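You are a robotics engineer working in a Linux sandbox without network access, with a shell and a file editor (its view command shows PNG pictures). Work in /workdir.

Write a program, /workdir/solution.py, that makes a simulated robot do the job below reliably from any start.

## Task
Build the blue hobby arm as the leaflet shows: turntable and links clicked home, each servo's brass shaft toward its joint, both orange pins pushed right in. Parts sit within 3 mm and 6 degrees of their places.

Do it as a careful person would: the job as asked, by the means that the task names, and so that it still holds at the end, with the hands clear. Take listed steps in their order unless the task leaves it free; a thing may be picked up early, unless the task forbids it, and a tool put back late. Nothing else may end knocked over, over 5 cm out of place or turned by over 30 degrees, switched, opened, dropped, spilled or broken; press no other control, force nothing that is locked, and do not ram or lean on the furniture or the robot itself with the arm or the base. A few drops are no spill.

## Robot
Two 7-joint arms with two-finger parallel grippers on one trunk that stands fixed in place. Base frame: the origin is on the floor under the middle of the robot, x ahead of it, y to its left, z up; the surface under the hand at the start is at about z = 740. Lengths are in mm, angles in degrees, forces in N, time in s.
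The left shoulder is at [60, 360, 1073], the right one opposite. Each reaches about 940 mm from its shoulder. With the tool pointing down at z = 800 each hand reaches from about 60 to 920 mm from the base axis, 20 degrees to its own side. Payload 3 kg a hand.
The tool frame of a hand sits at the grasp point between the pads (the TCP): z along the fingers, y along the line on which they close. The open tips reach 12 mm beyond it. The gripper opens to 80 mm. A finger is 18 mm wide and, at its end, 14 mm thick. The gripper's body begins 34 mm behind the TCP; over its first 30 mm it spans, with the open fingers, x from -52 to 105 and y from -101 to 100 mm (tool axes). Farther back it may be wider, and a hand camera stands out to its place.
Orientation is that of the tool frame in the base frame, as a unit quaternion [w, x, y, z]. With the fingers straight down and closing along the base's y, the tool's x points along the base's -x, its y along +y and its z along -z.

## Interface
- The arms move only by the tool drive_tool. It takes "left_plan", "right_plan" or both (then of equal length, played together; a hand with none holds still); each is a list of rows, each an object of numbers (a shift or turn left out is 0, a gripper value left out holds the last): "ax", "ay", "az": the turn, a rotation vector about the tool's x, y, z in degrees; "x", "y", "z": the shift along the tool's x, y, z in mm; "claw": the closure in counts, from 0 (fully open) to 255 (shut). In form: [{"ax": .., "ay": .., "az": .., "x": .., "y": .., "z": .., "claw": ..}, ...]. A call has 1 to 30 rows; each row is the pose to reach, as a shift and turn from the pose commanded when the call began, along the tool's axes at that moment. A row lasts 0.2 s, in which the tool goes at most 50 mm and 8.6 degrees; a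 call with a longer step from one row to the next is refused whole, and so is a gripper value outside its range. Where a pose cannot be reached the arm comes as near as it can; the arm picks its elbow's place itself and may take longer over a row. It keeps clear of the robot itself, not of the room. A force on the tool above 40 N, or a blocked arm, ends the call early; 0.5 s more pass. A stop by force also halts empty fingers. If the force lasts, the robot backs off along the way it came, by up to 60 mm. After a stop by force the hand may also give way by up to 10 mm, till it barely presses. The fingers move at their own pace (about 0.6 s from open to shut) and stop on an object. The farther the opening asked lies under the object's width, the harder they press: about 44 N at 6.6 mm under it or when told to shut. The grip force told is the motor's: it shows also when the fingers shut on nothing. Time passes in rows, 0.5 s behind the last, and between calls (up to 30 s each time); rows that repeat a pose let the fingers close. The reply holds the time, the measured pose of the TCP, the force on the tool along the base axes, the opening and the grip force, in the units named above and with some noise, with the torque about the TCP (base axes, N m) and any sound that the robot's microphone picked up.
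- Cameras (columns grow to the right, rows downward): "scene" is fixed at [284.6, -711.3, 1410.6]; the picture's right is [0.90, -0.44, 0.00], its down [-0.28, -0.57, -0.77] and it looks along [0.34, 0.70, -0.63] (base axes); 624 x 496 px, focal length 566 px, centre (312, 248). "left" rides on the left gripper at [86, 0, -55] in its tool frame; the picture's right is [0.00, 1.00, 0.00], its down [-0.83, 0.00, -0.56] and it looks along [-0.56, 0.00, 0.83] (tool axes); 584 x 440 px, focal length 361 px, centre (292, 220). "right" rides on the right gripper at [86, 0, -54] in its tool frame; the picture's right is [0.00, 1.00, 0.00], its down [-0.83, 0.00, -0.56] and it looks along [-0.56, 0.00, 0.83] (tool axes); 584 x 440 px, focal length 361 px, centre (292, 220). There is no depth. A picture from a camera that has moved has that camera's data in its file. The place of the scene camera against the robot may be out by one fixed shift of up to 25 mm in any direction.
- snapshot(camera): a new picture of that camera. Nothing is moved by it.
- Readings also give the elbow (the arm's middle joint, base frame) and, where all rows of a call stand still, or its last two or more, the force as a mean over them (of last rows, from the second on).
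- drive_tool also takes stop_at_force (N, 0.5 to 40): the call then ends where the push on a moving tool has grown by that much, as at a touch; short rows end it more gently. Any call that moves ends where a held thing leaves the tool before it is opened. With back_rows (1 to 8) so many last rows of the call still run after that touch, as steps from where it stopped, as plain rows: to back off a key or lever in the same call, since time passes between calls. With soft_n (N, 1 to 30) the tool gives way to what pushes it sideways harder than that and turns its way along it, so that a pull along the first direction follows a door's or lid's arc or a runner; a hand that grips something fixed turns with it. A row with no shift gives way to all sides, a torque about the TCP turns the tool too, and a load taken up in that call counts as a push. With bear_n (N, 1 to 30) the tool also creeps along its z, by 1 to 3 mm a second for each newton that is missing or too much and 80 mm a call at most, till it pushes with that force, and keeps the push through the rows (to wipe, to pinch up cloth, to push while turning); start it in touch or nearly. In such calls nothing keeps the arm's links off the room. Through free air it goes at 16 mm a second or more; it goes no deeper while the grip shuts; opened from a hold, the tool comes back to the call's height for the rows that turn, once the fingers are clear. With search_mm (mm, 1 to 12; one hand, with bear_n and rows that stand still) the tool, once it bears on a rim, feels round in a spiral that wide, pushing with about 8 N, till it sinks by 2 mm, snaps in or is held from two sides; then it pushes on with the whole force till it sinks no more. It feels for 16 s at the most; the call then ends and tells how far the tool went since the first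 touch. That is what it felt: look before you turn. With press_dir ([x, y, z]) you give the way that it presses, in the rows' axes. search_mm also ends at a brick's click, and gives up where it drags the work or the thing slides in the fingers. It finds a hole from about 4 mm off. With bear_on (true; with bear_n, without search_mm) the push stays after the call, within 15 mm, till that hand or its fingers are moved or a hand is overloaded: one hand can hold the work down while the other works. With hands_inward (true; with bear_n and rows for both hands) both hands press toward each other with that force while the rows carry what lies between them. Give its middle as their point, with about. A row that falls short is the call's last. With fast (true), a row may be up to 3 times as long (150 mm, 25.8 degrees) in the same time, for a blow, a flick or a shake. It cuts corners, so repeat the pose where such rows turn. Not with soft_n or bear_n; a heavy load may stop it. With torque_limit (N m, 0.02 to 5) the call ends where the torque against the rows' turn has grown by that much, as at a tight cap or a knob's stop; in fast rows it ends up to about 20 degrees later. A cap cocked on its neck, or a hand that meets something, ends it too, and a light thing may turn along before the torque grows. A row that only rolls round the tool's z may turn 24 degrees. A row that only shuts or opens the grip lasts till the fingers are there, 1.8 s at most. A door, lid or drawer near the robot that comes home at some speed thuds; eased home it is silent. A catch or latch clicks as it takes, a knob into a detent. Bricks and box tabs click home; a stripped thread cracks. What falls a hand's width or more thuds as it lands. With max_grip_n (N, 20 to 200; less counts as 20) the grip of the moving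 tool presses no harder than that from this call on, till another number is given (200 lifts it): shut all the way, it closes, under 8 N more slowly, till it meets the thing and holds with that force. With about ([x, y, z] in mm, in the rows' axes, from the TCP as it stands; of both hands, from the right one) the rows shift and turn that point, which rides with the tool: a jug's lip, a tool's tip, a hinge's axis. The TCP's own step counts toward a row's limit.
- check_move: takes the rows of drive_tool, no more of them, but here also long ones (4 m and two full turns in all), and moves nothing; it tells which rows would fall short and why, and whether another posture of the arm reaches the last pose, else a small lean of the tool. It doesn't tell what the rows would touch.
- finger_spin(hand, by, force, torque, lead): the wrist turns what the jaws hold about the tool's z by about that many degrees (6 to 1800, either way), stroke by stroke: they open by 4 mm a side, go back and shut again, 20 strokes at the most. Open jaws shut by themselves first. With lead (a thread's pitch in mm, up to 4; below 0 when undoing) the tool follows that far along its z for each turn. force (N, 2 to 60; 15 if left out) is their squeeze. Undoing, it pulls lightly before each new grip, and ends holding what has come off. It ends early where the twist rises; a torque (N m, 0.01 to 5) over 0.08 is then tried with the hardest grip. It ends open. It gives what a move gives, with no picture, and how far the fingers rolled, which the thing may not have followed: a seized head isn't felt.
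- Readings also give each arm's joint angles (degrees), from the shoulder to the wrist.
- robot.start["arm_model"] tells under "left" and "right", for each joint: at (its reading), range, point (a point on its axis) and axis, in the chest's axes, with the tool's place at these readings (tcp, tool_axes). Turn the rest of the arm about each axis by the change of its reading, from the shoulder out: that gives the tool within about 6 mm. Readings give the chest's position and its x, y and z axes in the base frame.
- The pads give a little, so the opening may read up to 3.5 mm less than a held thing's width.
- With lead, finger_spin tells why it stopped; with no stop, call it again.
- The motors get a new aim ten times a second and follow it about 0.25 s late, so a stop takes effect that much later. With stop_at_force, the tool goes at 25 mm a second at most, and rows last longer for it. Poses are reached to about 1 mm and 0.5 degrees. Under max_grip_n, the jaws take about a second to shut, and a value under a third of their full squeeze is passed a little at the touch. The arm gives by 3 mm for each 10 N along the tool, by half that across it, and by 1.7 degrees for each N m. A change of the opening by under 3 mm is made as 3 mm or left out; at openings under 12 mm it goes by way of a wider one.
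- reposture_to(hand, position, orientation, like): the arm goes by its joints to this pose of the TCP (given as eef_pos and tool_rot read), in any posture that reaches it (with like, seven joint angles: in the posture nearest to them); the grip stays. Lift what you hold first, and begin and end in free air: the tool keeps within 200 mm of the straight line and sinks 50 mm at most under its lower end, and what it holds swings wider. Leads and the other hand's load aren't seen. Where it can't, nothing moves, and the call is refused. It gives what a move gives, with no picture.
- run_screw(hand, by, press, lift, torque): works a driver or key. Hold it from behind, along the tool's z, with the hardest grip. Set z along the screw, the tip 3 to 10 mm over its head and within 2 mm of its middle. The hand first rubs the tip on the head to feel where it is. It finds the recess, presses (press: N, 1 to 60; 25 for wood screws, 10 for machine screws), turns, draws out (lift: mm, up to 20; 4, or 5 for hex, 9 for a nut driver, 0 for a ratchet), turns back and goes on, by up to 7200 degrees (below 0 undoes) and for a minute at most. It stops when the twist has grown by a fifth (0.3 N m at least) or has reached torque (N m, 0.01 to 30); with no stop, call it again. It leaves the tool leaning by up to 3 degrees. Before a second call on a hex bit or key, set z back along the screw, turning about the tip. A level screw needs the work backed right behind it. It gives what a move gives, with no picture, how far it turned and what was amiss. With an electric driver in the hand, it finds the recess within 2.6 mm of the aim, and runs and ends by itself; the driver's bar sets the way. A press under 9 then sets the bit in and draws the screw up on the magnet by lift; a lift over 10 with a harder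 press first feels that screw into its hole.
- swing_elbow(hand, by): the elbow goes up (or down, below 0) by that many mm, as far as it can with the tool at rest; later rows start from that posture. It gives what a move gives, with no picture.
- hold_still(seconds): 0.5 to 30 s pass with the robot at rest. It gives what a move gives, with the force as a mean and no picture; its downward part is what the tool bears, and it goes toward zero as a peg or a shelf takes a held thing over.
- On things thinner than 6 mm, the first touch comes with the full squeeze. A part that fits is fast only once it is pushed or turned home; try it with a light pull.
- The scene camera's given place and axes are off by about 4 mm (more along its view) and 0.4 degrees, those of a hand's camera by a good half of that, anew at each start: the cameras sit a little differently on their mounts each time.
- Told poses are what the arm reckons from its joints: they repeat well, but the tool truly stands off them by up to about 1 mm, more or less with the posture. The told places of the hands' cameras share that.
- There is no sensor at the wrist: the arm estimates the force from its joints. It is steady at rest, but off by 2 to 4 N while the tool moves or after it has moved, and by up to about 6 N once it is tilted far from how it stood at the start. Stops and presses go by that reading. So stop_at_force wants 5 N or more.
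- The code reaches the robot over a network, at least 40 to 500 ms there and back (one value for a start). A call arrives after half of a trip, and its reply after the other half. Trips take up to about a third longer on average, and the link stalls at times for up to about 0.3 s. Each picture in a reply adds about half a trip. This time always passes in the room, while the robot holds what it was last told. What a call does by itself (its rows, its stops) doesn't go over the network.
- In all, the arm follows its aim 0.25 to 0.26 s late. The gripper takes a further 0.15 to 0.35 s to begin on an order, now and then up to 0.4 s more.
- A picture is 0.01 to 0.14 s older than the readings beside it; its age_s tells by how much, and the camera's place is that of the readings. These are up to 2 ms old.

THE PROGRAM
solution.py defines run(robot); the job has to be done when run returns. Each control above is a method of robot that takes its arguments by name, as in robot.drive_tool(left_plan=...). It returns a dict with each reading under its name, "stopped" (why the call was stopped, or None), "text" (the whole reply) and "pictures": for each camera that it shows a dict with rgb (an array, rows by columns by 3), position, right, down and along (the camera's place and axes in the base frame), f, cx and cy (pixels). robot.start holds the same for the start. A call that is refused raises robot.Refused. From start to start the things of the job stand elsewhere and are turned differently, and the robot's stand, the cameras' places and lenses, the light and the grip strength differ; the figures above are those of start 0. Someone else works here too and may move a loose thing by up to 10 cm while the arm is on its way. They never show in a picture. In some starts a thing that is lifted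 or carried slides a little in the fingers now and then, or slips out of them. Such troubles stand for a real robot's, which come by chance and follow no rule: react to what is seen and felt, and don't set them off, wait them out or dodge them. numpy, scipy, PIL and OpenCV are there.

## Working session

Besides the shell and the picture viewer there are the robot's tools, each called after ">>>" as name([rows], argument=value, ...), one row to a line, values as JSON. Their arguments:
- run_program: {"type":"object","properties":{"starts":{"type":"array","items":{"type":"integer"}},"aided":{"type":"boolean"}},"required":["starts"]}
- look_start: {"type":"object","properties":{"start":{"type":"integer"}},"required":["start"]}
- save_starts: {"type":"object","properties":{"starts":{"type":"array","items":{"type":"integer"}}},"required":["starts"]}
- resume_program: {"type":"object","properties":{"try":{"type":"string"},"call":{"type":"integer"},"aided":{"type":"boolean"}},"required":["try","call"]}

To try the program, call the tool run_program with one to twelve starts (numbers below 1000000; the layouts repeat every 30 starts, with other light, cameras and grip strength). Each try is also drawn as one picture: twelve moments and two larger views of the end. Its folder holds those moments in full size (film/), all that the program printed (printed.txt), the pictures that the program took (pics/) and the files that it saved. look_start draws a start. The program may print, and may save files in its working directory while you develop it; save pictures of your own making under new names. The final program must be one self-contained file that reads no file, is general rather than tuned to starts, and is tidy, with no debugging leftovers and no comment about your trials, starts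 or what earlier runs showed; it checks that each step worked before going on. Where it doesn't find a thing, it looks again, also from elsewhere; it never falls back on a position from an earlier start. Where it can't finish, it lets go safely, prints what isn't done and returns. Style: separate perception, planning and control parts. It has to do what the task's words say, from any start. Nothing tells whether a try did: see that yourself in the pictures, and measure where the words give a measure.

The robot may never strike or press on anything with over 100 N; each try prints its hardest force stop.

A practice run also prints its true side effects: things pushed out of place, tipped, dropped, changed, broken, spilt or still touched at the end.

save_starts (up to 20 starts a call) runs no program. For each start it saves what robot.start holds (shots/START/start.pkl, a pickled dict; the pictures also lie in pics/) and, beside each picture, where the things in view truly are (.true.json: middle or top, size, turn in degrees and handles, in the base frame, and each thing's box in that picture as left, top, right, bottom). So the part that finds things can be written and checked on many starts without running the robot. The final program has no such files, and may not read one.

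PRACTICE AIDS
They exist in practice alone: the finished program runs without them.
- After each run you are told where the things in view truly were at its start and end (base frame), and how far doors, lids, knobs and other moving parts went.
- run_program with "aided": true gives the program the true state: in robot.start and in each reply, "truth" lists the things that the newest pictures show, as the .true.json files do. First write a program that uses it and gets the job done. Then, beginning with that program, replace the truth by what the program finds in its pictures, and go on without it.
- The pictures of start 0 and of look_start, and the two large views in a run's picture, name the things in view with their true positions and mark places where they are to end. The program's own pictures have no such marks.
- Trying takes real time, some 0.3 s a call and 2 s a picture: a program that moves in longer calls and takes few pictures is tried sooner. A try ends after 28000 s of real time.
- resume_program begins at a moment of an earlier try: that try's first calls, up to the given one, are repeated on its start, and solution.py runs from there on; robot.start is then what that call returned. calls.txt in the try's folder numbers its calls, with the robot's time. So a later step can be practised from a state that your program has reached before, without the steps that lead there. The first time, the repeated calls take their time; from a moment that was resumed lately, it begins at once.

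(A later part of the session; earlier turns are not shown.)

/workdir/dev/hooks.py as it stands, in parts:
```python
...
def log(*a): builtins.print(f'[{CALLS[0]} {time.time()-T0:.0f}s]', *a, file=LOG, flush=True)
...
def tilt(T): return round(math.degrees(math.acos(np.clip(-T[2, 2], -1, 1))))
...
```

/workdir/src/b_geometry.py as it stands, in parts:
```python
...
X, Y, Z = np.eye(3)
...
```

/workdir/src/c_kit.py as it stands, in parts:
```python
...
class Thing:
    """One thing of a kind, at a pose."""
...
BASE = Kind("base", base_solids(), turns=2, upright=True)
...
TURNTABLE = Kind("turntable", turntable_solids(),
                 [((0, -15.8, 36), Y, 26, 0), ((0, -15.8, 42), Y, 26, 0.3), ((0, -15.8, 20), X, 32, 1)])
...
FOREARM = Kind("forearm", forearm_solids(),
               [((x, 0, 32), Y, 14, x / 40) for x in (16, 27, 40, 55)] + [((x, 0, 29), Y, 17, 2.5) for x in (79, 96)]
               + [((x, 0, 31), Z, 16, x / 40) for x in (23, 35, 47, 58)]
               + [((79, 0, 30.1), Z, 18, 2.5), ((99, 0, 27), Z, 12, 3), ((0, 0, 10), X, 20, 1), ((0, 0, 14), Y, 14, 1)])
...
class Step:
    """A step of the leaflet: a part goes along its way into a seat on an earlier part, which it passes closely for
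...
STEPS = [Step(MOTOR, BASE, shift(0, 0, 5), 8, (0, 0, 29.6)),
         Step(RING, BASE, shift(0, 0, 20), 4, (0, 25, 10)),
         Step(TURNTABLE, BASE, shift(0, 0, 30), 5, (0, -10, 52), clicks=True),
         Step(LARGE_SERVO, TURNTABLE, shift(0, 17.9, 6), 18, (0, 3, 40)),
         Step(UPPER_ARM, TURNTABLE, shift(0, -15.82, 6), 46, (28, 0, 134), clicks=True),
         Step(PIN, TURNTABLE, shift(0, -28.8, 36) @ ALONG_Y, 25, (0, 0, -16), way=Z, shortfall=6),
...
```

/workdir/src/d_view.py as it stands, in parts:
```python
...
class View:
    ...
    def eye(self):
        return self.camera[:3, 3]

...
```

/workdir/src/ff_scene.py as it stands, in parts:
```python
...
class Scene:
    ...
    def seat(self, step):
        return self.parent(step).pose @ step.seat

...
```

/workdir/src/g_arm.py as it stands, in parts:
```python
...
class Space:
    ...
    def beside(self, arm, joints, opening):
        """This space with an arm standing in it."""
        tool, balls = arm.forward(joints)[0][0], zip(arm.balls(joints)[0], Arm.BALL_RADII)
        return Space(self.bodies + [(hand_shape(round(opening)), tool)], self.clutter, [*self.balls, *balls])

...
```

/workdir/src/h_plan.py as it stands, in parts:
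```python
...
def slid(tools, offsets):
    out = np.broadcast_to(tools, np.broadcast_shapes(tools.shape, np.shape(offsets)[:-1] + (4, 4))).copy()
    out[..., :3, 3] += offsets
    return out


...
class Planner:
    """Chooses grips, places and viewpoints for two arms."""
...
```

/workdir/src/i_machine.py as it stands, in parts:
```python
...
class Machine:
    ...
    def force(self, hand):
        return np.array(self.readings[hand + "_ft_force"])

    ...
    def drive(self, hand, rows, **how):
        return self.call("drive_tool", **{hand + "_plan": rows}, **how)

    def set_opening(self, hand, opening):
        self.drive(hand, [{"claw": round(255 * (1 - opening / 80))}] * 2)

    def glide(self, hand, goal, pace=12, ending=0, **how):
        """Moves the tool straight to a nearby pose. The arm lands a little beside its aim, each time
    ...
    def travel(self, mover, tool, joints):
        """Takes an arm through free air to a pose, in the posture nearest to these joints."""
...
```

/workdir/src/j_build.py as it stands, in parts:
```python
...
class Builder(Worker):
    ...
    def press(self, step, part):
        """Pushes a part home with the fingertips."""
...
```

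```bash
cd /workdir; cat src/f_search.py src/ff_scene.py; cat dev/hooks.py dev/mk.sh dev/lg.sh dev/off.py; cat /tmp/exp.py
```

```text
class Template:
    """Points that a kind of thing fills, and points just beside it that it leaves empty."""

    def __init__(self, kind):
        points, normals, colours = kind.skin
        shape, known = kind.shape, ~np.isin(colours, (BRASS, OTHER))
        order = np.flatnonzero(known)[np.argsort(np.linalg.norm(points[known] - kind.mass_centre, axis=1))]
        chosen = order[spread(points[order], 110)]
        self.filled, self.normals = points[chosen] - 0.6 * normals[chosen], normals[chosen]
        self.mirrors = colours[chosen] == METAL
        self.gap = 3 + shape.radius / 20
        rims = shape.creases[0][spread(shape.creases[0], 140)]
        around = rims[:, None] + 1.4 * self.gap * sphere(60)
        room = np.minimum(shape.depths(around.reshape(-1, 3)).min(1).reshape(len(rims), -1), self.gap)
        outward = rims + 1.4 * self.gap * unit(np.maximum(room - 0.6 * self.gap, 0) @ sphere(60))
        self.empty = outward[shape.depth(outward) > 0.7 * self.gap][:70]
        self.colours = sorted({shown for colour in set(colours[known]) if np.mean(colours == colour) > 0.03
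                               for shown in SHOWN_AS[colour]})

    def weights(self, poses):
        """Shiny metal shows its own colour only where it faces up."""
        weights = np.where(self.mirrors & (poses[..., 2, :3] @ self.normals.T < 0.6), 0.01, 1)
        return weights / weights.sum(-1, keepdims=True)


class LeafletTemplate(Template):
    """A leaflet shows best by its foot and its sides, against the bare table."""

    def __init__(self, kind):
        super().__init__(kind)
        foot, sides = np.linspace(-200, 200, 25), [(side, z) for side in (-1, 1) for z in (10, 40, 70, 100, 130)]
        filled = np.array([(-170, 36, 70)] + [(x, 8, 8) for x in foot] + [(x, 36, 70) for x in foot[::2]]
                          + [(side * 202, z / 2 + 2, z) for side, z in sides])
        empty = np.array([(x, -10, 0) for x in foot] + [(side * 222, z / 2, z - 10) for side, z in sides])
        self.filled, self.empty = filled[spread(filled, 48)], empty[spread(empty, 35)]
        self.normals, self.mirrors = np.zeros((48, 3)), np.zeros(48, bool)


@lru_cache(None)
def template_of(kind):
    return LeafletTemplate(kind) if kind is LEAFLET else Template(kind)


class Field:
    """How strongly some views deny, from 0 to 1, that an unknown thing of some colours fills a place."""

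    def __init__(self, views, colours, bodies, low, high, cell):
        self.low, self.cell = np.array(low, float), cell
        counts = np.ceil((high - self.low) / cell).astype(int) + 1
        sums = np.zeros((*counts[::-1], 2), np.uint16)
        for view in views:
            own = np.isin(view.colours, colours)
            distance = cv2.distanceTransform((~own).astype(np.uint8), cv2.DIST_L2, 3) * view.scale
            weight = np.where(own | (view.colours == WOOD), 100, 50) * (view.clear & (view.scale > 0))
            weight[own & widened(view.silhouette(bodies), 2)] = 0
            votes = np.dstack([np.minimum(distance / (2.4 * cell), 1) * weight, weight]).astype(np.uint16)
            for level, layer in enumerate(sums):
                corner = self.low + level * cell * Z
                if corner[2] < view.eye[2] - 30:
                    layer += view.on_level(votes, corner, cell, counts[:2])
        doubt = np.float32(6 * min(len(views), 12))
        self.values = (sums[..., 0] + doubt / 2) / (sums[..., 1] + doubt)
        self.open = np.ones(self.values.shape[1:], np.uint8)
        for shape, where in bodies:
            self.fill(shape, where)

    def fill(self, shape, where):
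        """No other thing can be where a known one is."""
        cells = (apply(where, shape.corners) - self.low)[:, ::-1] / self.cell
        window = tuple(slice(*np.clip([math.ceil(low), math.ceil(high)], 0, count))
                       for low, high, count in zip(cells.min(0), cells.max(0), self.values.shape))
        points = self.low + self.cell * np.moveaxis(np.mgrid[window][::-1], 0, -1)
        self.values[window][shape.gap(apply(inverse(where), points), 0) < -1] = 1

    def rule_out(self, centre, radius):
        cv2.circle(self.open, np.rint((centre - self.low)[:2] / self.cell).astype(int), round(radius / self.cell), 0, -1)

    def read(self, points):
        cells = np.moveaxis((points - self.low) / self.cell, -1, 0)[::-1]
        return ndimage.map_coordinates(self.values, cells, order=1, mode="nearest")

    @staticmethod
    def misfit(filled, weights, empty):
        return (filled * weights).sum(-1) + np.maximum(0.45 - empty, 0).mean(-1)

    def cost(self, template, poses):
        filled = apply(poses, template.filled)
        sunk = np.maximum(TABLE - filled[..., 2].min(-1), 0) / 20
        return sunk + self.misfit(self.read(filled), template.weights(poses), self.read(apply(poses, template.empty)))

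    def seeds(self, level):
        """The cells of a level that stand out most as filled."""
        layer = self.values[level]
        standing_out = (cv2.blur(layer, (15, 15)) - 2 * layer)[::2, ::2]
        rows, columns = np.nonzero((layer < 0.35)[::2, ::2] * self.open[::2, ::2])
        best = np.argsort(-standing_out[rows, columns])[:1200]
        return 2 * (rows[best] * layer.shape[1] + columns[best])

    def sweep(self, kind, leanings):
        """Poses on the table in these leanings and in all turns, each at its best place, and their costs."""
        template, (levels, rows, columns) = template_of(kind), self.values.shape
        count = max(16, round(math.pi * kind.shape.radius / (1.3 * self.cell)))
        yaws = np.arange(count) * 360 / count
        turns = np.array([turn(Z, yaw) for yaw in (yaws[np.abs(yaws - 270) < 40] if kind is LEAFLET else yaws)])
        found, costs, seeds = [], [], lru_cache(None)(self.seeds)
        for leaning in leanings:
            weights = template.weights(leaning)
            order = np.argsort(-weights, kind="stable")[:36]
            points, weights = np.vstack([template.filled[order], template.empty[:24]]), weights[order]
            anchor = apply(leaning, points[0])
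            starts = seeds(min(max(round(anchor[2] / self.cell), 0), levels - 1))
            for turned in turns @ shift(*-anchor[:2], 0) @ leaning if len(starts) else ():
                cells = np.rint(apply(turned, points) / self.cell).astype(int)
                offsets = (np.clip(cells[:, 2], 0, levels - 1) * rows + cells[:, 1]) * columns + cells[:, 0]
                first = self.values.take(starts[:, None] + offsets[:10], mode="clip").sum(1)
                likely = starts[np.argsort(first)[:max(len(starts) // 4, 60)]]
                values = self.values.take(likely[:, None] + offsets, mode="clip")
                cost = self.misfit(values[:, :36], weights / weights.sum(), values[:, 36:])
                row, column = divmod(likely[cost.argmin()], columns)
                found.append(shift(self.low + self.cell * np.array([column, row, 0])) @ turned)
                costs.append(cost.min())
        return np.array(found).reshape(-1, 4, 4), np.array(costs)

    def settle(self, kind, poses, level):
        """Lets poses slide and turn, on the level or freely, to where they cost least."""
        template, everyone = template_of(kind), np.arange(len(poses))
        axes = np.diag([1, 1, 1] + [1.4 / kind.shape.radius] * 3)[[0, 1, 5] if level else range(6)]
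        for size in np.geomspace(1.6 * self.cell, 0.2 * self.cell, 10):
            steps = size * np.vstack([np.zeros(6), axes, -axes])
            centres = apply(poses, kind.shape.centre)
            tries = nudged(poses[:, None], steps, centres[:, None])
            costs = self.cost(template, tries)
            gains = np.maximum(costs[:, :1] - costs, 0)
            joint = nudged(poses, gains / (gains.max(1, keepdims=True) + 1e-9) @ steps, centres)
            tries = np.concatenate([tries, joint[:, None]], 1)
            costs = np.column_stack([costs, self.cost(template, joint)])
            poses = tries[everyone, costs.argmin(1)]
        return poses, costs.min(1)

    def candidates(self, kind, resting):
        """The likeliest poses of a thing that rests on the table or on a plate, or else that leans on something."""
        leanings = kind.leanings if not resting else kind.rests if kind.upright else np.vstack(
            [kind.rests, shift(0, 0, 5) @ kind.rests])
        poses, costs = distinct(kind, *self.sweep(kind, leanings), 40, 2 * self.cell)
        if len(poses):
            poses, costs = distinct(kind, *self.settle(kind, poses, resting), 10 if resting else 20, 2.5 * self.cell)
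        return poses[costs < costs.min(initial=1) + 0.12]


def distinct(kind, poses, costs, count, apart):
    """The cheapest poses that lie so far apart, and their costs."""
    order, kept = np.argsort(costs)[:40 * count], []
    while len(order) and len(kept) < count:
        kept.append(order[0])
        order = order[kind.apart(poses[order[0]], poses[order]) > apart]
    return poses[kept], costs[kept]


class Match:
    """A pose of a thing, refined in some views, and how well it explains them."""

    def __init__(self, kind, guess, views, bodies, **how):
        self.kind = kind
        self.pose, self.sightings = refine(kind, guess, views, bodies, **how)
        self.support, self.lines = evidence(self.sightings)
        self.likeness = likeness(kind, self.pose, views, bodies)
        self.merit = (self.support - 0.3) * (self.likeness + 0.2) * math.sqrt(self.lines)

    def fits(self, view):
        """Whether one of the views, by itself, does not deny the match."""
        support, lines = evidence([sighting for sighting in self.sightings if sighting.view is view])
        return lines < 25 or support > 0.4

    def as_seen(self, view):
        """The pose at which one of the views, with its own small error, shows the thing."""
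        wobble = next((sighting.wobble for sighting in self.sightings if sighting.view is view), np.zeros(6))
        return nudged(self.pose, wobble, apply(self.pose, self.kind.shape.centre))

    @property
    def is_sound(self):
        return self.support > 0.45 and self.likeness > 0.35


def is_possible(kind, where, bodies):
    """Whether a thing there would be on or near the table, and not inside another."""
    points = apply(where, kind.skin[0])
    deepest = min([shape.gap(apply(inverse(place), points), 0).min() for shape, place in bodies], default=0)
    return TABLE - 3.5 < points[:, 2].min() < TABLE + 45 and deepest > -3.5


def best_views(views, point, count):
    """So many of the views that show a point: near ones, from different sides."""
    views = [view for view in views for pixel in [view.project(point[None])[0]]
             if view.covers(pixel, 8)[0] and view.at(view.clear, pixel)[0]]
    ways = np.array([view.eye - point for view in views]).reshape(-1, 3)
    worth, chosen = np.linalg.norm(ways, axis=1) ** -0.5, []
    while len(chosen) < min(count, len(views)):
        chosen.append(worth.argmax())
        worth = worth * np.minimum(1.2 * np.linalg.norm(unit(ways) - unit(ways[chosen[-1]]), axis=1) + 0.05, 1)
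        worth[chosen] = -1
    return [views[i] for i in chosen]


def locate(kind, views, bodies, low, high, good):
    """The pose in an area of the table at which a thing best explains what the known bodies do not, or None.
    The search ends early when the thing's lines have a good support."""
    cell = max(2.5, kind.shape.radius / 40)
    height = min(kind.shape.high[2], 140) if kind.upright else 2 * kind.shape.radius + 10
    field = Field(views, template_of(kind).colours, bodies, (*low, TABLE), np.array([*high, TABLE + height]), cell)
    matches, reach = [], 2 + kind.shape.radius / 40
    for resting in (True, True, True) if kind.upright else (True, False) * 3:
        guesses = field.candidates(kind, resting)
        if not len(guesses):
            continue
        rough = [refine(kind, guess, best_views(views, apply(guess, kind.mass_centre), 5), bodies, reach=reach,
                        shares=(1, 0.5, 0.2)) for guess in guesses]
        rough = [(where, (0.3 - support) * math.sqrt(lines)) for where, seen in rough
                 for support, lines in [evidence(seen)] if is_possible(kind, where, bodies)]
        for where in distinct(kind, *map(np.array, zip(*rough)), 3, 2)[0] if rough else ():
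            match = Match(kind, where, views, bodies, reach=reach)
            if match.is_sound and is_possible(kind, match.pose, bodies):
                matches.append(match)
        if matches and max(matches, key=lambda match: match.merit).support > good:
            break
        if kind.upright or not resting:
            field.rule_out(apply(guesses[0], template_of(kind).filled[0]), 0.7 * kind.shape.radius + 10)
    return max(matches, key=lambda match: match.merit, default=None)


class Clutter:
    """Whatever else stands on an area of the table, as the distance from it of each cell of a grid."""

    CELL, HEIGHT = 3.0, 190

    def __init__(self, views, bodies, low, high):
        self.low = np.array([*low, TABLE], np.float32)
        field = Field(views, range(1, 10), bodies, self.low, np.array([*high, TABLE + 120]), self.CELL)
        known = np.zeros(field.values.shape[1:], np.uint8)
        for corners in (apply(where, solid.corners) for shape, where in bodies for solid in shape.solids):
            cv2.fillConvexPoly(known, cv2.convexHull(np.rint((corners - self.low)[:, :2] / self.CELL).astype(np.int32)), 1)
        heights = np.logical_and.accumulate(field.values[2:] < 0.22).sum(0) * ~widened(known, 2)
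        heights = cv2.morphologyEx(heights.astype(np.uint8), cv2.MORPH_OPEN, np.ones((3, 3), np.uint8))
        patches = ndimage.label(heights > 1)[0]
        beyond_edges = np.isin(patches, [0, *patches[:, 0], *patches[-1]])
        self.heights = np.where(beyond_edges, 0, heights + 2)
        empty = np.arange(round(self.HEIGHT / self.CELL))[:, None, None] >= self.heights
        distance = np.full(empty.shape, np.inf) if empty.all() else ndimage.distance_transform_edt(empty)
        self.distance = ((distance - 0.5) * self.CELL).astype(np.float32).T
        bare = ndimage.binary_closing((field.values[0] > 0.5) | widened(known, 6), iterations=3)
        self.bare = ndimage.distance_transform_edt(bare) * self.CELL

    def bare_spots(self, spacing):
        """Places on the table, and how far the bare table reaches round each."""
        stride = round(spacing / self.CELL)
        rows, columns = np.mgrid[:len(self.bare):stride, :self.bare.shape[1]:stride].reshape(2, -1)
        return self.low + self.CELL * np.column_stack([columns, rows, 0 * rows]), self.bare[rows, columns]

    def gap(self, points):
        cells = np.rint((points - self.low) / self.CELL)
        inside = np.clip(cells, 0, np.array(self.distance.shape, np.float32) - 1)
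        beyond = np.abs(cells - inside).max(-1) * self.CELL
        return np.hypot(self.distance[tuple(np.moveaxis(inside.astype(np.int32), -1, 0))] + 1.5, beyond) - 1.5
< truncated lines 265-284 >
...off to the side, and by what angle it is turned."""
    kind = step.kind
    local = inverse(seat) @ where @ kind.symmetries
    local = local[angle_between(local, np.eye(4)).argmin()]
    offset = apply(local, kind.shape.centre) - kind.shape.centre
    angle = angle_between(local, np.eye(4)) if len(kind.symmetries) == 1 else np.degrees(np.arccos(min(local[2, 2], 1)))
    return -offset @ step.way, np.linalg.norm(np.cross(offset, step.way)), angle


class Scene:
    """What is known of the table: the things on it, which of them are built in, and the clutter."""

    EXPECTED = (LEAFLET, LEAFLET, TURNTABLE, LINK_STAND, FINGER_STAND, UPPER_ARM, FOREARM, PALM, FINGER, FINGER,
                LARGE_SERVO, SMALL_SERVO, RING, MOTOR, PIN, PIN)

    def __init__(self, base, views):
        self.base, self.things, self.built, self.clutter = base, [base], [base], None
        self.good = 0.78 * evidence(calibrate(base, views))[0]

    def bodies(self, *without):
        return [thing.body for thing in self.things if thing not in without]

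    def loose(self, kind=None):
        return [thing for thing in self.things
                if thing not in self.built and thing.kind.sites and kind in (None, thing.kind)]

    def parent(self, step):
        return next(thing for thing in self.built if thing.kind is step.parent)

    def seat(self, step):
        return self.parent(step).pose @ step.seat

    def missing(self):
        kinds = list(self.EXPECTED)
        for thing in self.things[1:]:
            kinds.remove(thing.kind)
        return kinds

    def search(self, kind, views, area=None):
        """Adds a thing of the kind that the views show in the area, if there is one, and returns it."""
        middle = self.base.centre[:2]
        whole = middle + (((100, -950), (420, 350)) if kind is LEAFLET else ((-400, -480), (300, 290)))
        low, high = whole if area is None else np.clip(area, *whole)
        match = locate(kind, views, self.bodies(), low, high, self.good)
        if match:
            self.things.append(Thing(kind, match.pose))
        return match and self.things[-1]

    def map_clutter(self, views):
        middle = self.base.centre[:2]
        self.clutter = Clutter(views, self.bodies(), middle - (420, 720), middle + (320, 300))

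    def review(self, thing, views):
        """Corrects the pose of a loose thing, which may also be the other way round, from close
        views. Returns the match, or None if they do not show it there."""
        kind, bodies = thing.kind, self.bodies(thing)
        twins = kind.half_turns if kind in (LARGE_SERVO, SMALL_SERVO) else []
        guesses = [thing.pose @ twin for twin in [np.eye(4), *twins]]
        best = max((Match(kind, guess, views, bodies, slack=spreads(1.2, 2), wobble=ARM_WOBBLE) for guess in guesses),
                   key=lambda match: match.merit)
        if not best.is_sound:
            return None
        thing.pose = best.pose
        return best

    def anchor(self, parent, views, bodies):
        """Corrects the views' cameras by where they show a built part."""
        slack = spreads(0.02, 0.02) if parent is self.base else spreads(0.6, 0.7)
        match = Match(parent.kind, parent.pose, views, self.bodies(parent) + bodies, slack=slack, wobble=ARM_WOBBLE)
        parent.pose = match.pose
        for view in views:
            view.correct(match.pose @ inverse(match.as_seen(view)))
        return match

    def in_jaws(self, load, views, wobble):
        """Corrects where the load sits in the hand of the first view, also if it has slid. Returns the match."""
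        kind, tool = load.kind, views[0].tool
        axes, lever = tool[:3, :3], apply(tool, load.centre) - tool[:3, 3]
        rates = np.block([[axes, np.cross(axes.T, lever).T], [np.zeros((3, 3)), axes]])
        slack = rates @ np.diag([2, 0.5, 2, *np.radians([1, 4, 1])]) ** 2 @ rates.T
        slides = [np.eye(4)] + [shift(x, 0, z) @ turn(Y, angle) for angle in (0, -10, 10, -22, 22)
                                for x, z in [(0, 0), *circle(6, 6)]][1:]
        best = None
        for slide in slides:
            match = Match(kind, tool @ slide @ load.pose, views, self.bodies(), slack=slack, wobble=wobble)
            best = match if best is None or match.merit > best.merit else best
            if best.support > self.good or not best.lines:
                break
        if best.is_sound:
            load.pose = inverse(tool) @ best.as_seen(views[0])
        return best


# ---------------------------------------------------------------- dev hooks
import pickle, time, os, traceback, builtins
from PIL import Image
KINDS = {k.name: k for k in list(globals().values()) if isinstance(k, Kind)}
LOG = open('log.txt', 'w'); CALLS = [0]; T0 = time.time(); SHORT = []; NPIC = [0]; BUILDER = [None]
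np.set_printoptions(precision=2, suppress=True, linewidth=200)
def log(*a): builtins.print(f'[{CALLS[0]} {time.time()-T0:.0f}s]', *a, file=LOG, flush=True)
def print(*a): log('PRINT', *a); SHORT.append(f'{CALLS[0]}:' + ' '.join(map(str, a)).replace('Trying again: ', '')); troubles()
NTROUBLE = [0]; MAX_TROUBLES = 99
def troubles():
    NTROUBLE[0] += 1
    if NTROUBLE[0] >= MAX_TROUBLES: raise KeyboardInterrupt
def tilt(T): return round(math.degrees(math.acos(np.clip(-T[2, 2], -1, 1))))
def wrap(cls, name, after=None, before=None):
    f = getattr(cls, name)
    def g(self, *a, **k):
        if before: before(self, *a, **k)
        r = f(self, *a, **k)
        if after: after(self, r, *a, **k)
        return r
    setattr(cls, name, g)
def _call(self, r, control, **k):
    CALLS[0] += 1
    if control == 'snapshot': return
    h = k.get('hand') or ('left' if 'left_plan' in k else 'right')
    extra = [l for l in r['text'].split('\n') if not l.startswith(('time_s', 'left', 'right', 'chest'))]
    if control == 'drive_tool' or extra or r['stopped']:
        log('   ', control[:5], h[0], {a: b for a, b in k.items() if a in ('stop_at_force', 'bear_n', 'search_mm')}, r[h + '_eef_pos'], 'F', r[h + '_ft_force'], 'w', r[h + '_grip_width'], '|'.join(extra).replace('the force on the tool changed by as much as was asked','TOUCH').replace('the commanded pose is now the measured one','')[:260])
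wrap(Machine, 'call', _call)
def overlay(name, views, items, bodies):
    ims = []
    for v in views:
        im = cv2.resize((255 * (v.rgb / 255.) ** 0.8).astype(np.uint8), None, fx=1.5, fy=1.5, interpolation=cv2.INTER_CUBIC)
        for (kind, where), col in zip(items, ((255, 0, 0), (0, 255, 0), (255, 255, 0))):
            p, _ = v.lines(kind.shape, where, bodies + [(k.shape, w) for k, w in items if w is not where])
            for u, w in ((v.project(apply(where, p))[0] + .5) * 1.5 - .5): cv2.circle(im, (round(u), round(w)), 0, col, -1)
        ims.append(im[::-1, ::-1])
    if ims: Image.fromarray(np.hstack(ims)).save(f'o{CALLS[0]:03d}_{name}.jpg', quality=88)
def mtext(m): return 'None' if m is None else f'sup {m.support:.2f} {[round(float(s.support()),2) for s in m.sightings]} like {m.likeness:.2f} n {m.lines} wob {[np.abs(s.wobble[:3]).max().round(1).item() for s in m.sightings]}'
def delta(a, b, c): return (step_between(a, b, c) * [1, 1, 1, 57.3, 57.3, 57.3]).round(1).tolist()
OLD = {}
def _review(self, m, thing, views):
    log('review', thing.kind.name, mtext(m), delta(OLD['p'], thing.pose, thing.centre)); overlay('review', views, [(thing.kind, thing.pose)], self.bodies(thing))
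wrap(Scene, 'review', _review, lambda self, thing, views: OLD.update(p=thing.pose))
wrap(Scene, 'anchor', lambda self, m, parent, views, bodies: (log('anchor', parent.kind.name, mtext(m), delta(OLD['p'], parent.pose, parent.centre)), OLD.update(parent=parent)), lambda self, parent, *a: OLD.update(p=parent.pose))
def _jaws(self, m, load, views, wobble):
    log('in_jaws', mtext(m), delta(OLD['p'], load.pose, np.zeros(3))); par = OLD.get('parent') or self.base
    overlay('jaws', views, [(load.kind, m.pose), (par.kind, par.pose)], self.bodies(par))
wrap(Scene, 'in_jaws', _jaws, lambda self, load, *a: OLD.update(p=load.pose))
wrap(Scene, 'search', lambda self, t, kind, *a: log('search', kind.name, t and ((t.centre - self.base.centre).round(), t.pose[2, :3])))
_mis = misplacement
def misplacement(step, seat, where):
    r = _mis(step, seat, where); log('misplacement out/aside/angle', np.array(r)); return r
def _measure(self, out, step, part, views):
    par = self.scene.parent(step); log('measure', out); overlay('measure', views, [(part.kind, part.pose), (par.kind, par.pose)], self.scene.bodies(par, part))
wrap(Builder, 'measure', _measure)
def acc(a): return f'{a.arm.hand} grip {a.grip.tool[:3,3].round()} w{a.grip.width} tilt {tilt(a.tool)} open {a.opening} cost {a.cost:.1f}+{a.extra:.1f} at {a.tool[:3,3].round(1)}'
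wrap(Worker, 'grasp', None, lambda self, thing, pick, views: log('GRASP', thing.kind.name, acc(pick)))
wrap(Builder, 'fit', None, lambda self, step, f: log('FIT', step.kind.name, acc(f)))
wrap(Builder, 'line_up', lambda self, g, *a: log('goal', (shift(self.machine.rigs[self.holder].offset) @ g)[:3, 3].round(1)))
wrap(Builder, 'press', None, lambda self, step, part: (log('PRESS'), SHORT.append('press')))
wrap(Worker, 'lay_down', None, lambda self: (log('LAY DOWN'), SHORT.append('lay ' + self.load.kind.name)))
wrap(Worker, 'hand_over', None, lambda self, h: (log('HANDOVER', acc(h.taker), h.where[:3, 3].round()), SHORT.append('handover')))
def state(b):
    sc = b.scene
    return dict(start={k: v for k, v in b.machine.robot.start.items() if k not in ('truth',)}, rigs={h: r.__dict__ for h, r in b.machine.rigs.items()},
                things=[(t.kind.name, t.pose) for t in sc.things], built=[sc.things.index(t) for t in sc.built], good=sc.good, readings={k: v for k, v in b.machine.readings.items() if k not in ('pictures', 'truth')},
                load=b.load and (b.holder, b.load.kind.name, b.load.pose, b.width), last_seen={k.name: v for k, v in b.last_seen.items()})
def checkpoint(b, *a, **k):
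    st = state(b); st['start'] = OLD.setdefault('start', {k: v for k, v in st['start'].items() if k != 'pictures'}); st['clutter'] = OLD['clutter']
    pickle.dump(st, open(f'cp{CALLS[0]:03d}.pkl', 'wb')); log('CHECKPOINT')
def _survey(self, views):
    c = dict(self.scene.clutter.__dict__); c['distance'] = np.minimum(c['distance'], 1e4).astype(np.float16)
    pickle.dump(c, open('clutter.pkl', 'wb')); OLD['clutter'] = os.path.abspath('clutter.pkl'); checkpoint(self)
    log('base', self.scene.base.pose[:3, 3], 'good', self.scene.good, 'missing', [k.name for k in self.scene.missing()], 'views', len(views))
    if SAVE_VIEWS: pickle.dump([(v.rgb, v.focal, v.centre, v.told_tool, v.opening, [h for h in HANDS if self.machine.rigs[h] is v.rig][0]) for v in views], open('views.pkl', 'wb'))
wrap(Worker, 'survey', _survey)
for name in ('fetch', 'deliver', 'set_aside'): wrap(Builder, name, None, checkpoint)
def restore(b, path):
    import glob
    st = pickle.load(open(path, 'rb')); sc = b.scene = Scene.__new__(Scene); b.unseen = None
    sc.things = [Thing(KINDS[n], p) for n, p in st['things']]; sc.base = sc.things[0]; sc.built = [sc.things[i] for i in st['built']]; sc.good = st['good']
    cl = st['clutter'] if os.path.exists(st['clutter']) else os.path.join(os.path.dirname(path), 'clutter.pkl')
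    sc.clutter = Clutter.__new__(Clutter); sc.clutter.__dict__ = pickle.load(open(cl, 'rb')); sc.clutter.distance = sc.clutter.distance.astype(np.float32)
    OLD['clutter'], OLD['start'] = os.path.abspath(cl), st['start']
    for h in HANDS: b.machine.rigs[h].__dict__ = st['rigs'][h]
    if st['load']: b.holder, b.load, b.width = st['load'][0], Thing(KINDS[st['load'][1]], st['load'][2]), st['load'][3]
    b.last_seen = {KINDS[n]: v for n, v in st['last_seen'].items()}
    return st
_run = run
def run(robot):
    try:
        if RESUME:
            st = pickle.load(open(RESUME, 'rb')); CALLS[0] = int(os.path.basename(RESUME)[2:-4])
            b = Builder.__new__(Builder); now = dict(robot.start)
            class R:
                start = {**st['start'], **now, 'arm_model': st['start']['arm_model'], 'chest position': st['start']['chest position'],
                         'pictures': {h: dict(right=X, down=Y, along=Z, position=X) for h in HANDS}}
                def __getattr__(self, n): return getattr(robot, n)
            Builder.__init__(b, R()); restore(b, RESUME)
            EXPERIMENT(b) if EXPERIMENT else b.assemble()
        elif ONLY_SURVEY: Builder(robot).survey()
        else: _run(robot)
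    except KeyboardInterrupt: pass
    except Exception:
        log(traceback.format_exc()); SHORT.append(traceback.format_exc()[-200:])
    builtins.print(f'{CALLS[0]} calls {time.time()-T0:.0f}s;', '; '.join(SHORT)[-900:])
RESUME = EXPERIMENT = None; ONLY_SURVEY = SAVE_VIEWS = False
#!/bin/bash
# usage: mk.sh [python lines appended]
cd /workdir; cat src/*.py dev/hooks.py > solution.py; for l in "$@"; do echo "$l" >> solution.py; done; python3 -m py_compile solution.py && wc -l solution.py
#!/bin/bash
# compact log of the latest (or given) run
d=${1:-$(ls -d /workdir/runs/*/ | tail -1)}; [ -d "$d" ] || d=$(ls -d /workdir/runs/${1}_*/ | tail -1)
echo $d; cut -c1-220 $d/log.txt | tr -s ' ' | grep -v "drive . {} .*[0-9] $" | grep -v CHECK | sed -e 's/ [0-9]*s\]/]/' -e "s/{'stop_at_force': \([0-9]*\)}/s\1/" -e 's/misplacement out.aside.angle/mis/' -e 's/-0\.0/0/g; s/0\.0\b/0/g; s/, / /g' | grep -v "] measure [-0-9]"
"""Offline builder restored from a checkpoint."""
from common import *
load_src(globals())
_cwd=os.getcwd(); os.makedirs('/tmp/off',exist_ok=True); os.chdir('/tmp/off')
exec(open('/workdir/dev/hooks.py').read()); os.chdir(_cwd)
print=builtins.print
def log(*a): builtins.print(*a)
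def builder(path):
    st=pickle.load(open(path,'rb'))
    class R:
        start={**st['start'],**st['readings'],'arm_model':st['start']['arm_model'],'chest position':st['start']['chest position'],'pictures':{h:dict(right=X,down=Y,along=Z,position=X) for h in HANDS}}
    b=Builder(R()); restore(b,path); return b
def EXPERIMENT(b):
    m=b.machine; sc=b.scene; b.holder=b.load=None; sc.things.append(Thing(FOREARM,sc.seat(STEPS[6])))
    step=STEPS[3]; part=sc.built[4]
    space=b.space(part).beside(m.arms['right'],m.joints('right'),0)
    arm,tool,joints=Planner({'left':m.arms['left']}).press(space,step,part,part.pose); log('tilt',tilt(tool),tool[:3,3],tool[:3,2])
    m.set_opening('left',0); b.travel('left',slid(tool,30*Z),joints); m.glide('left',slid(tool,3*Z),5)
    ax=m.tool('left')[:3,:3]; F0=m.force('left')
    while (m.force('left')-F0)[2]<15:
        f=m.force('left')-F0; m.drive('left',[dict(zip('xyz',((-2*Z+0.3*f*(1,1,0))@ax).tolist()))]*3)
    log('R holder',m.force('left')-F0)
    m.drive('right',[{}]*12,bear_n=28,press_dir=(-Z@m.tool('right')[:3,:3]).tolist()); log('R holder',m.force('left')-F0)
    m.glide('right',slid(m.tool('right'),30*Z),6)
    m.glide('left',slid(m.tool('left'),30*Z),6)
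RESUME='/workdir/runs/025_start25/cp280.pkl'
```

View /workdir/start0/pics/000_scene.png

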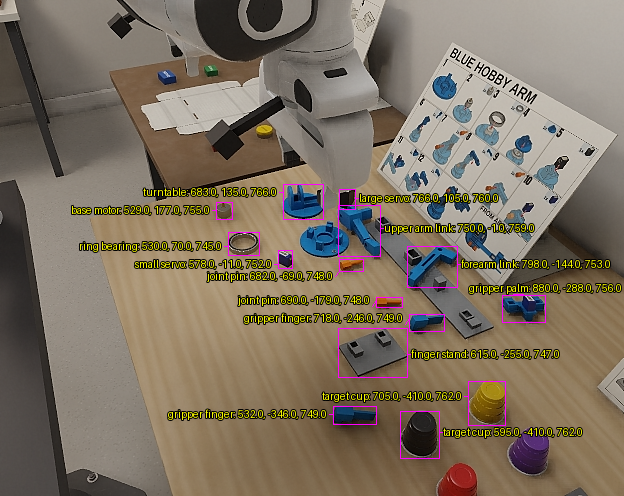

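```bash
cd /workdir; sed -n 1,22p src/ff_scene.py; cat > /tmp/exp.py <<'EOF'
def EXPERIMENT(b):
    m=b.machine; sc=b.scene; b.holder=b.load=None; sc.things.append(Thing(FOREARM,sc.seat(STEPS[6])))
    part=sc.built[3]; step=Step(TURNTABLE,BASE,np.eye(4),0,(-29,0,5.8))
    space=b.space(part).beside(m.arms['right'],m.joints('right'),0)
    arm,tool,joints=Planner({'left':m.arms['left']}).press(space,step,part,part.pose); log('tilt',tilt(tool),tool[:3,3],tool[:3,2], 'right', tilt(m.tool('right')), m.tool('right')[:3,2])
    m.set_opening('left',0); b.travel('left',slid(tool,30*Z),joints); m.glide('left',slid(tool,3*Z),5)
    ax=m.tool('left')[:3,:3]; F0=m.force('left')
    while (m.force('left')-F0)[2]<18:
        f=m.force('left')-F0; m.drive('left',[dict(zip('xyz',((-2*Z+0.3*f*(1,1,0))@ax).tolist()))]*3)
    log('R holder',m.force('left')-F0)
    m.drive('right',[{}]*12,bear_n=28,press_dir=(-Z@m.tool('right')[:3,:3]).tolist()); log('R holder',m.force('left')-F0)
    m.glide('right',slid(m.tool('right'),30*Z),6)
    m.glide('left',slid(m.tool('left'),30*Z),6)
RESUME='/workdir/runs/025_start25/cp280.pkl'
EOF
dev/mk.sh "$(cat /tmp/exp.py)"
```

```text
def spreads(millimetres, degrees):
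    return np.array([millimetres] * 3 + [math.radians(degrees)] * 3)


ARM_WOBBLE, NO_WOBBLE = spreads(0.8, 0.25), spreads(0.08, 0.04)


def find_base(views):
    """The base, with its screws across the robot's line of sight, or None."""
    field = Field(views, [BLUE], [], (300, -500, TABLE), np.array([1000, 400, TABLE + 30]), 2.5)
    guesses = [shift(guess[:3, 3]) @ turn(Z, -90) for guess in field.candidates(BASE, True)]
    matches = [Match(BASE, guess, views, [], reach=5, wobble=spreads(2, 0.4)) for guess in guesses]
    best = max(matches, key=lambda match: match.merit, default=None)
    return Thing(BASE, best.pose) if best and best.is_sound else None


def misplacement(step, seat, where):
    """How far a part stands out of its seat, how far it is off to the side, and by what angle it is turned."""
    kind = step.kind
    local = inverse(seat) @ where @ kind.symmetries
2499 solution.py
```

>>> resume_program(try="027_start25", call=304)

```text
start 25: the program ran to its end; ended at 665 s after 13 calls; force stops 0; side effects: none; picture: runs/031_start25/film.png
truly, at the start (base frame, mm): base motor middle [447.0, -136.0, 755.0], turned 140.0 degrees; ring bearing middle [483.0, 111.0, 745.0], turned 131.0 degrees; large servo middle [716.0, 46.0, 760.0], turned -57.0 degrees; small servo middle [510.0, 37.0, 752.0], turned -64.0 degrees; gripper palm middle [614.0, -132.0, 756.0], turned 140.0 degrees; gripper finger middle [493.0, -335.0, 749.0], turned -70.0 degrees; gripper finger middle [487.0, -22.0, 749.0], turned 63.0 degrees; joint pin middle [535.0, -113.0, 748.0], turned -103.0 degrees; joint pin middle [535.0, -192.0, 748.0], turned -93.0 degrees; turntable middle [646.0, 182.0, 766.0], turned -61.0 degrees; upper arm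 link middle [757.0, -50.0, 812.0], turned -87.0 degrees; forearm link middle [749.0, -182.0, 764.0], turned -87.0 degrees; finger stand middle [565.0, -255.0, 747.0], turned -90.0 degrees; target cup middle [545.0, -410.0, 762.0], turned 90.0 degrees; target cup middle [655.0, -410.0, 762.0], turned 90.0 degrees; screw pack middle [555.0, 445.0, 748.0], turned -98.0 degrees
truly, at the end (base frame, mm): large servo middle [638.0, 15.0, 796.0], turned -90.0 degrees; small servo middle [510.0, 37.0, 752.0], turned -64.0 degrees; gripper palm middle [344.0, -57.0, 756.0], turned 30.0 degrees; gripper finger middle [493.0, -335.0, 749.0], turned -70.0 degrees; gripper finger middle [344.0, 87.0, 749.0], turned 60.0 degrees; joint pin middle [595.0, 15.0, 806.0], turned -94.0 degrees; joint pin middle [535.0, -192.0, 748.0], turned -93.0 degrees; turntable middle [620.0, 15.0, 796.0], turned -90.0 degrees; upper arm link middle [619.0, -2.0, 843.0], turned -90.0 degrees; forearm link middle [605.0, -60.0, 884.0], turned -89.0 degrees; link stand middle [748.0, -165.0, 753.0], turned -87.0 degrees; finger stand middle [565.0, -255.0, 747.0], turned -90.0 degrees; hobby arm leaflet middle [922.0, -61.0, 873.0], turned -91.0 degrees; target cup middle [655.0, -410.0, 762.0], turned 90.0 degrees; screw pack middle [555.0, 445.0, 748.0], turned -98.0 degrees; target cup middle [545.0, -410.0, 762.0], turned 90.0 degrees
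truly, parts that move: white spares box inner wall turns from 90 (shut) to 0 (open) degrees: -0 at the start, -0 to -0 on the way, -0 at the end; white spares box right side turns from 90 (shut) to 0 (open) degrees: -0 at the start, -0 to -0 on the way, -0 at the end
293 calls 19s;
```

```bash
cd /workdir; cut -c1-200 runs/031_start25/log.txt
```

```text
[280 2s] tilt 60 [621.59  49.63 789.72] [-0.37 -0.78 -0.5 ] right 15 [-0.03 -0.26 -0.97]
[281 3s]     drive l {} [330.4, 580.1, 1130.0] F [0.8, -0.1, 0.0] w 0.0 
[284 5s]     drive l {} [622.9, 49.3, 793.1] F [-0.5, 0.4, 0.8] w 0.0 
[285 6s]     drive l {} [623.2, 49.1, 790.9] F [0.0, 0.5, 1.5] w 0.0 
[286 7s]     drive l {} [623.2, 49.2, 790.1] F [-0.8, 0.0, 4.3] w 0.0 
[287 8s]     drive l {} [623.3, 49.1, 790.0] F [-2.4, 0.7, 8.2] w 0.0 
[288 9s]     drive l {} [623.3, 49.1, 790.0] F [-1.4, 0.7, 12.3] w 0.0 
[289 10s]     drive l {} [623.3, 49.1, 790.0] F [-2.7, 1.9, 17.2] w 0.0 
[290 12s]     drive l {} [623.2, 49.1, 790.0] F [-1.0, -0.3, 21.0] w 0.0 
[290 12s] R holder [-0.5 -0.7 20.2]
[291 15s]     drive r {'bear_n': 28} [603.0, -45.8, 916.4] F [-8.0, -8.7, 28.0] w 0.0 heard: snap
[291 15s] R holder [ 1.2 -1.2 18.7]
[292 18s]     drive r {} [602.2, -45.9, 933.0] F [1.1, -0.2, 0.8] w 0.0 
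[293 19s]     drive l {} [621.7, 49.6, 808.0] F [1.1, 0.1, 0.1] w 0.0 
```

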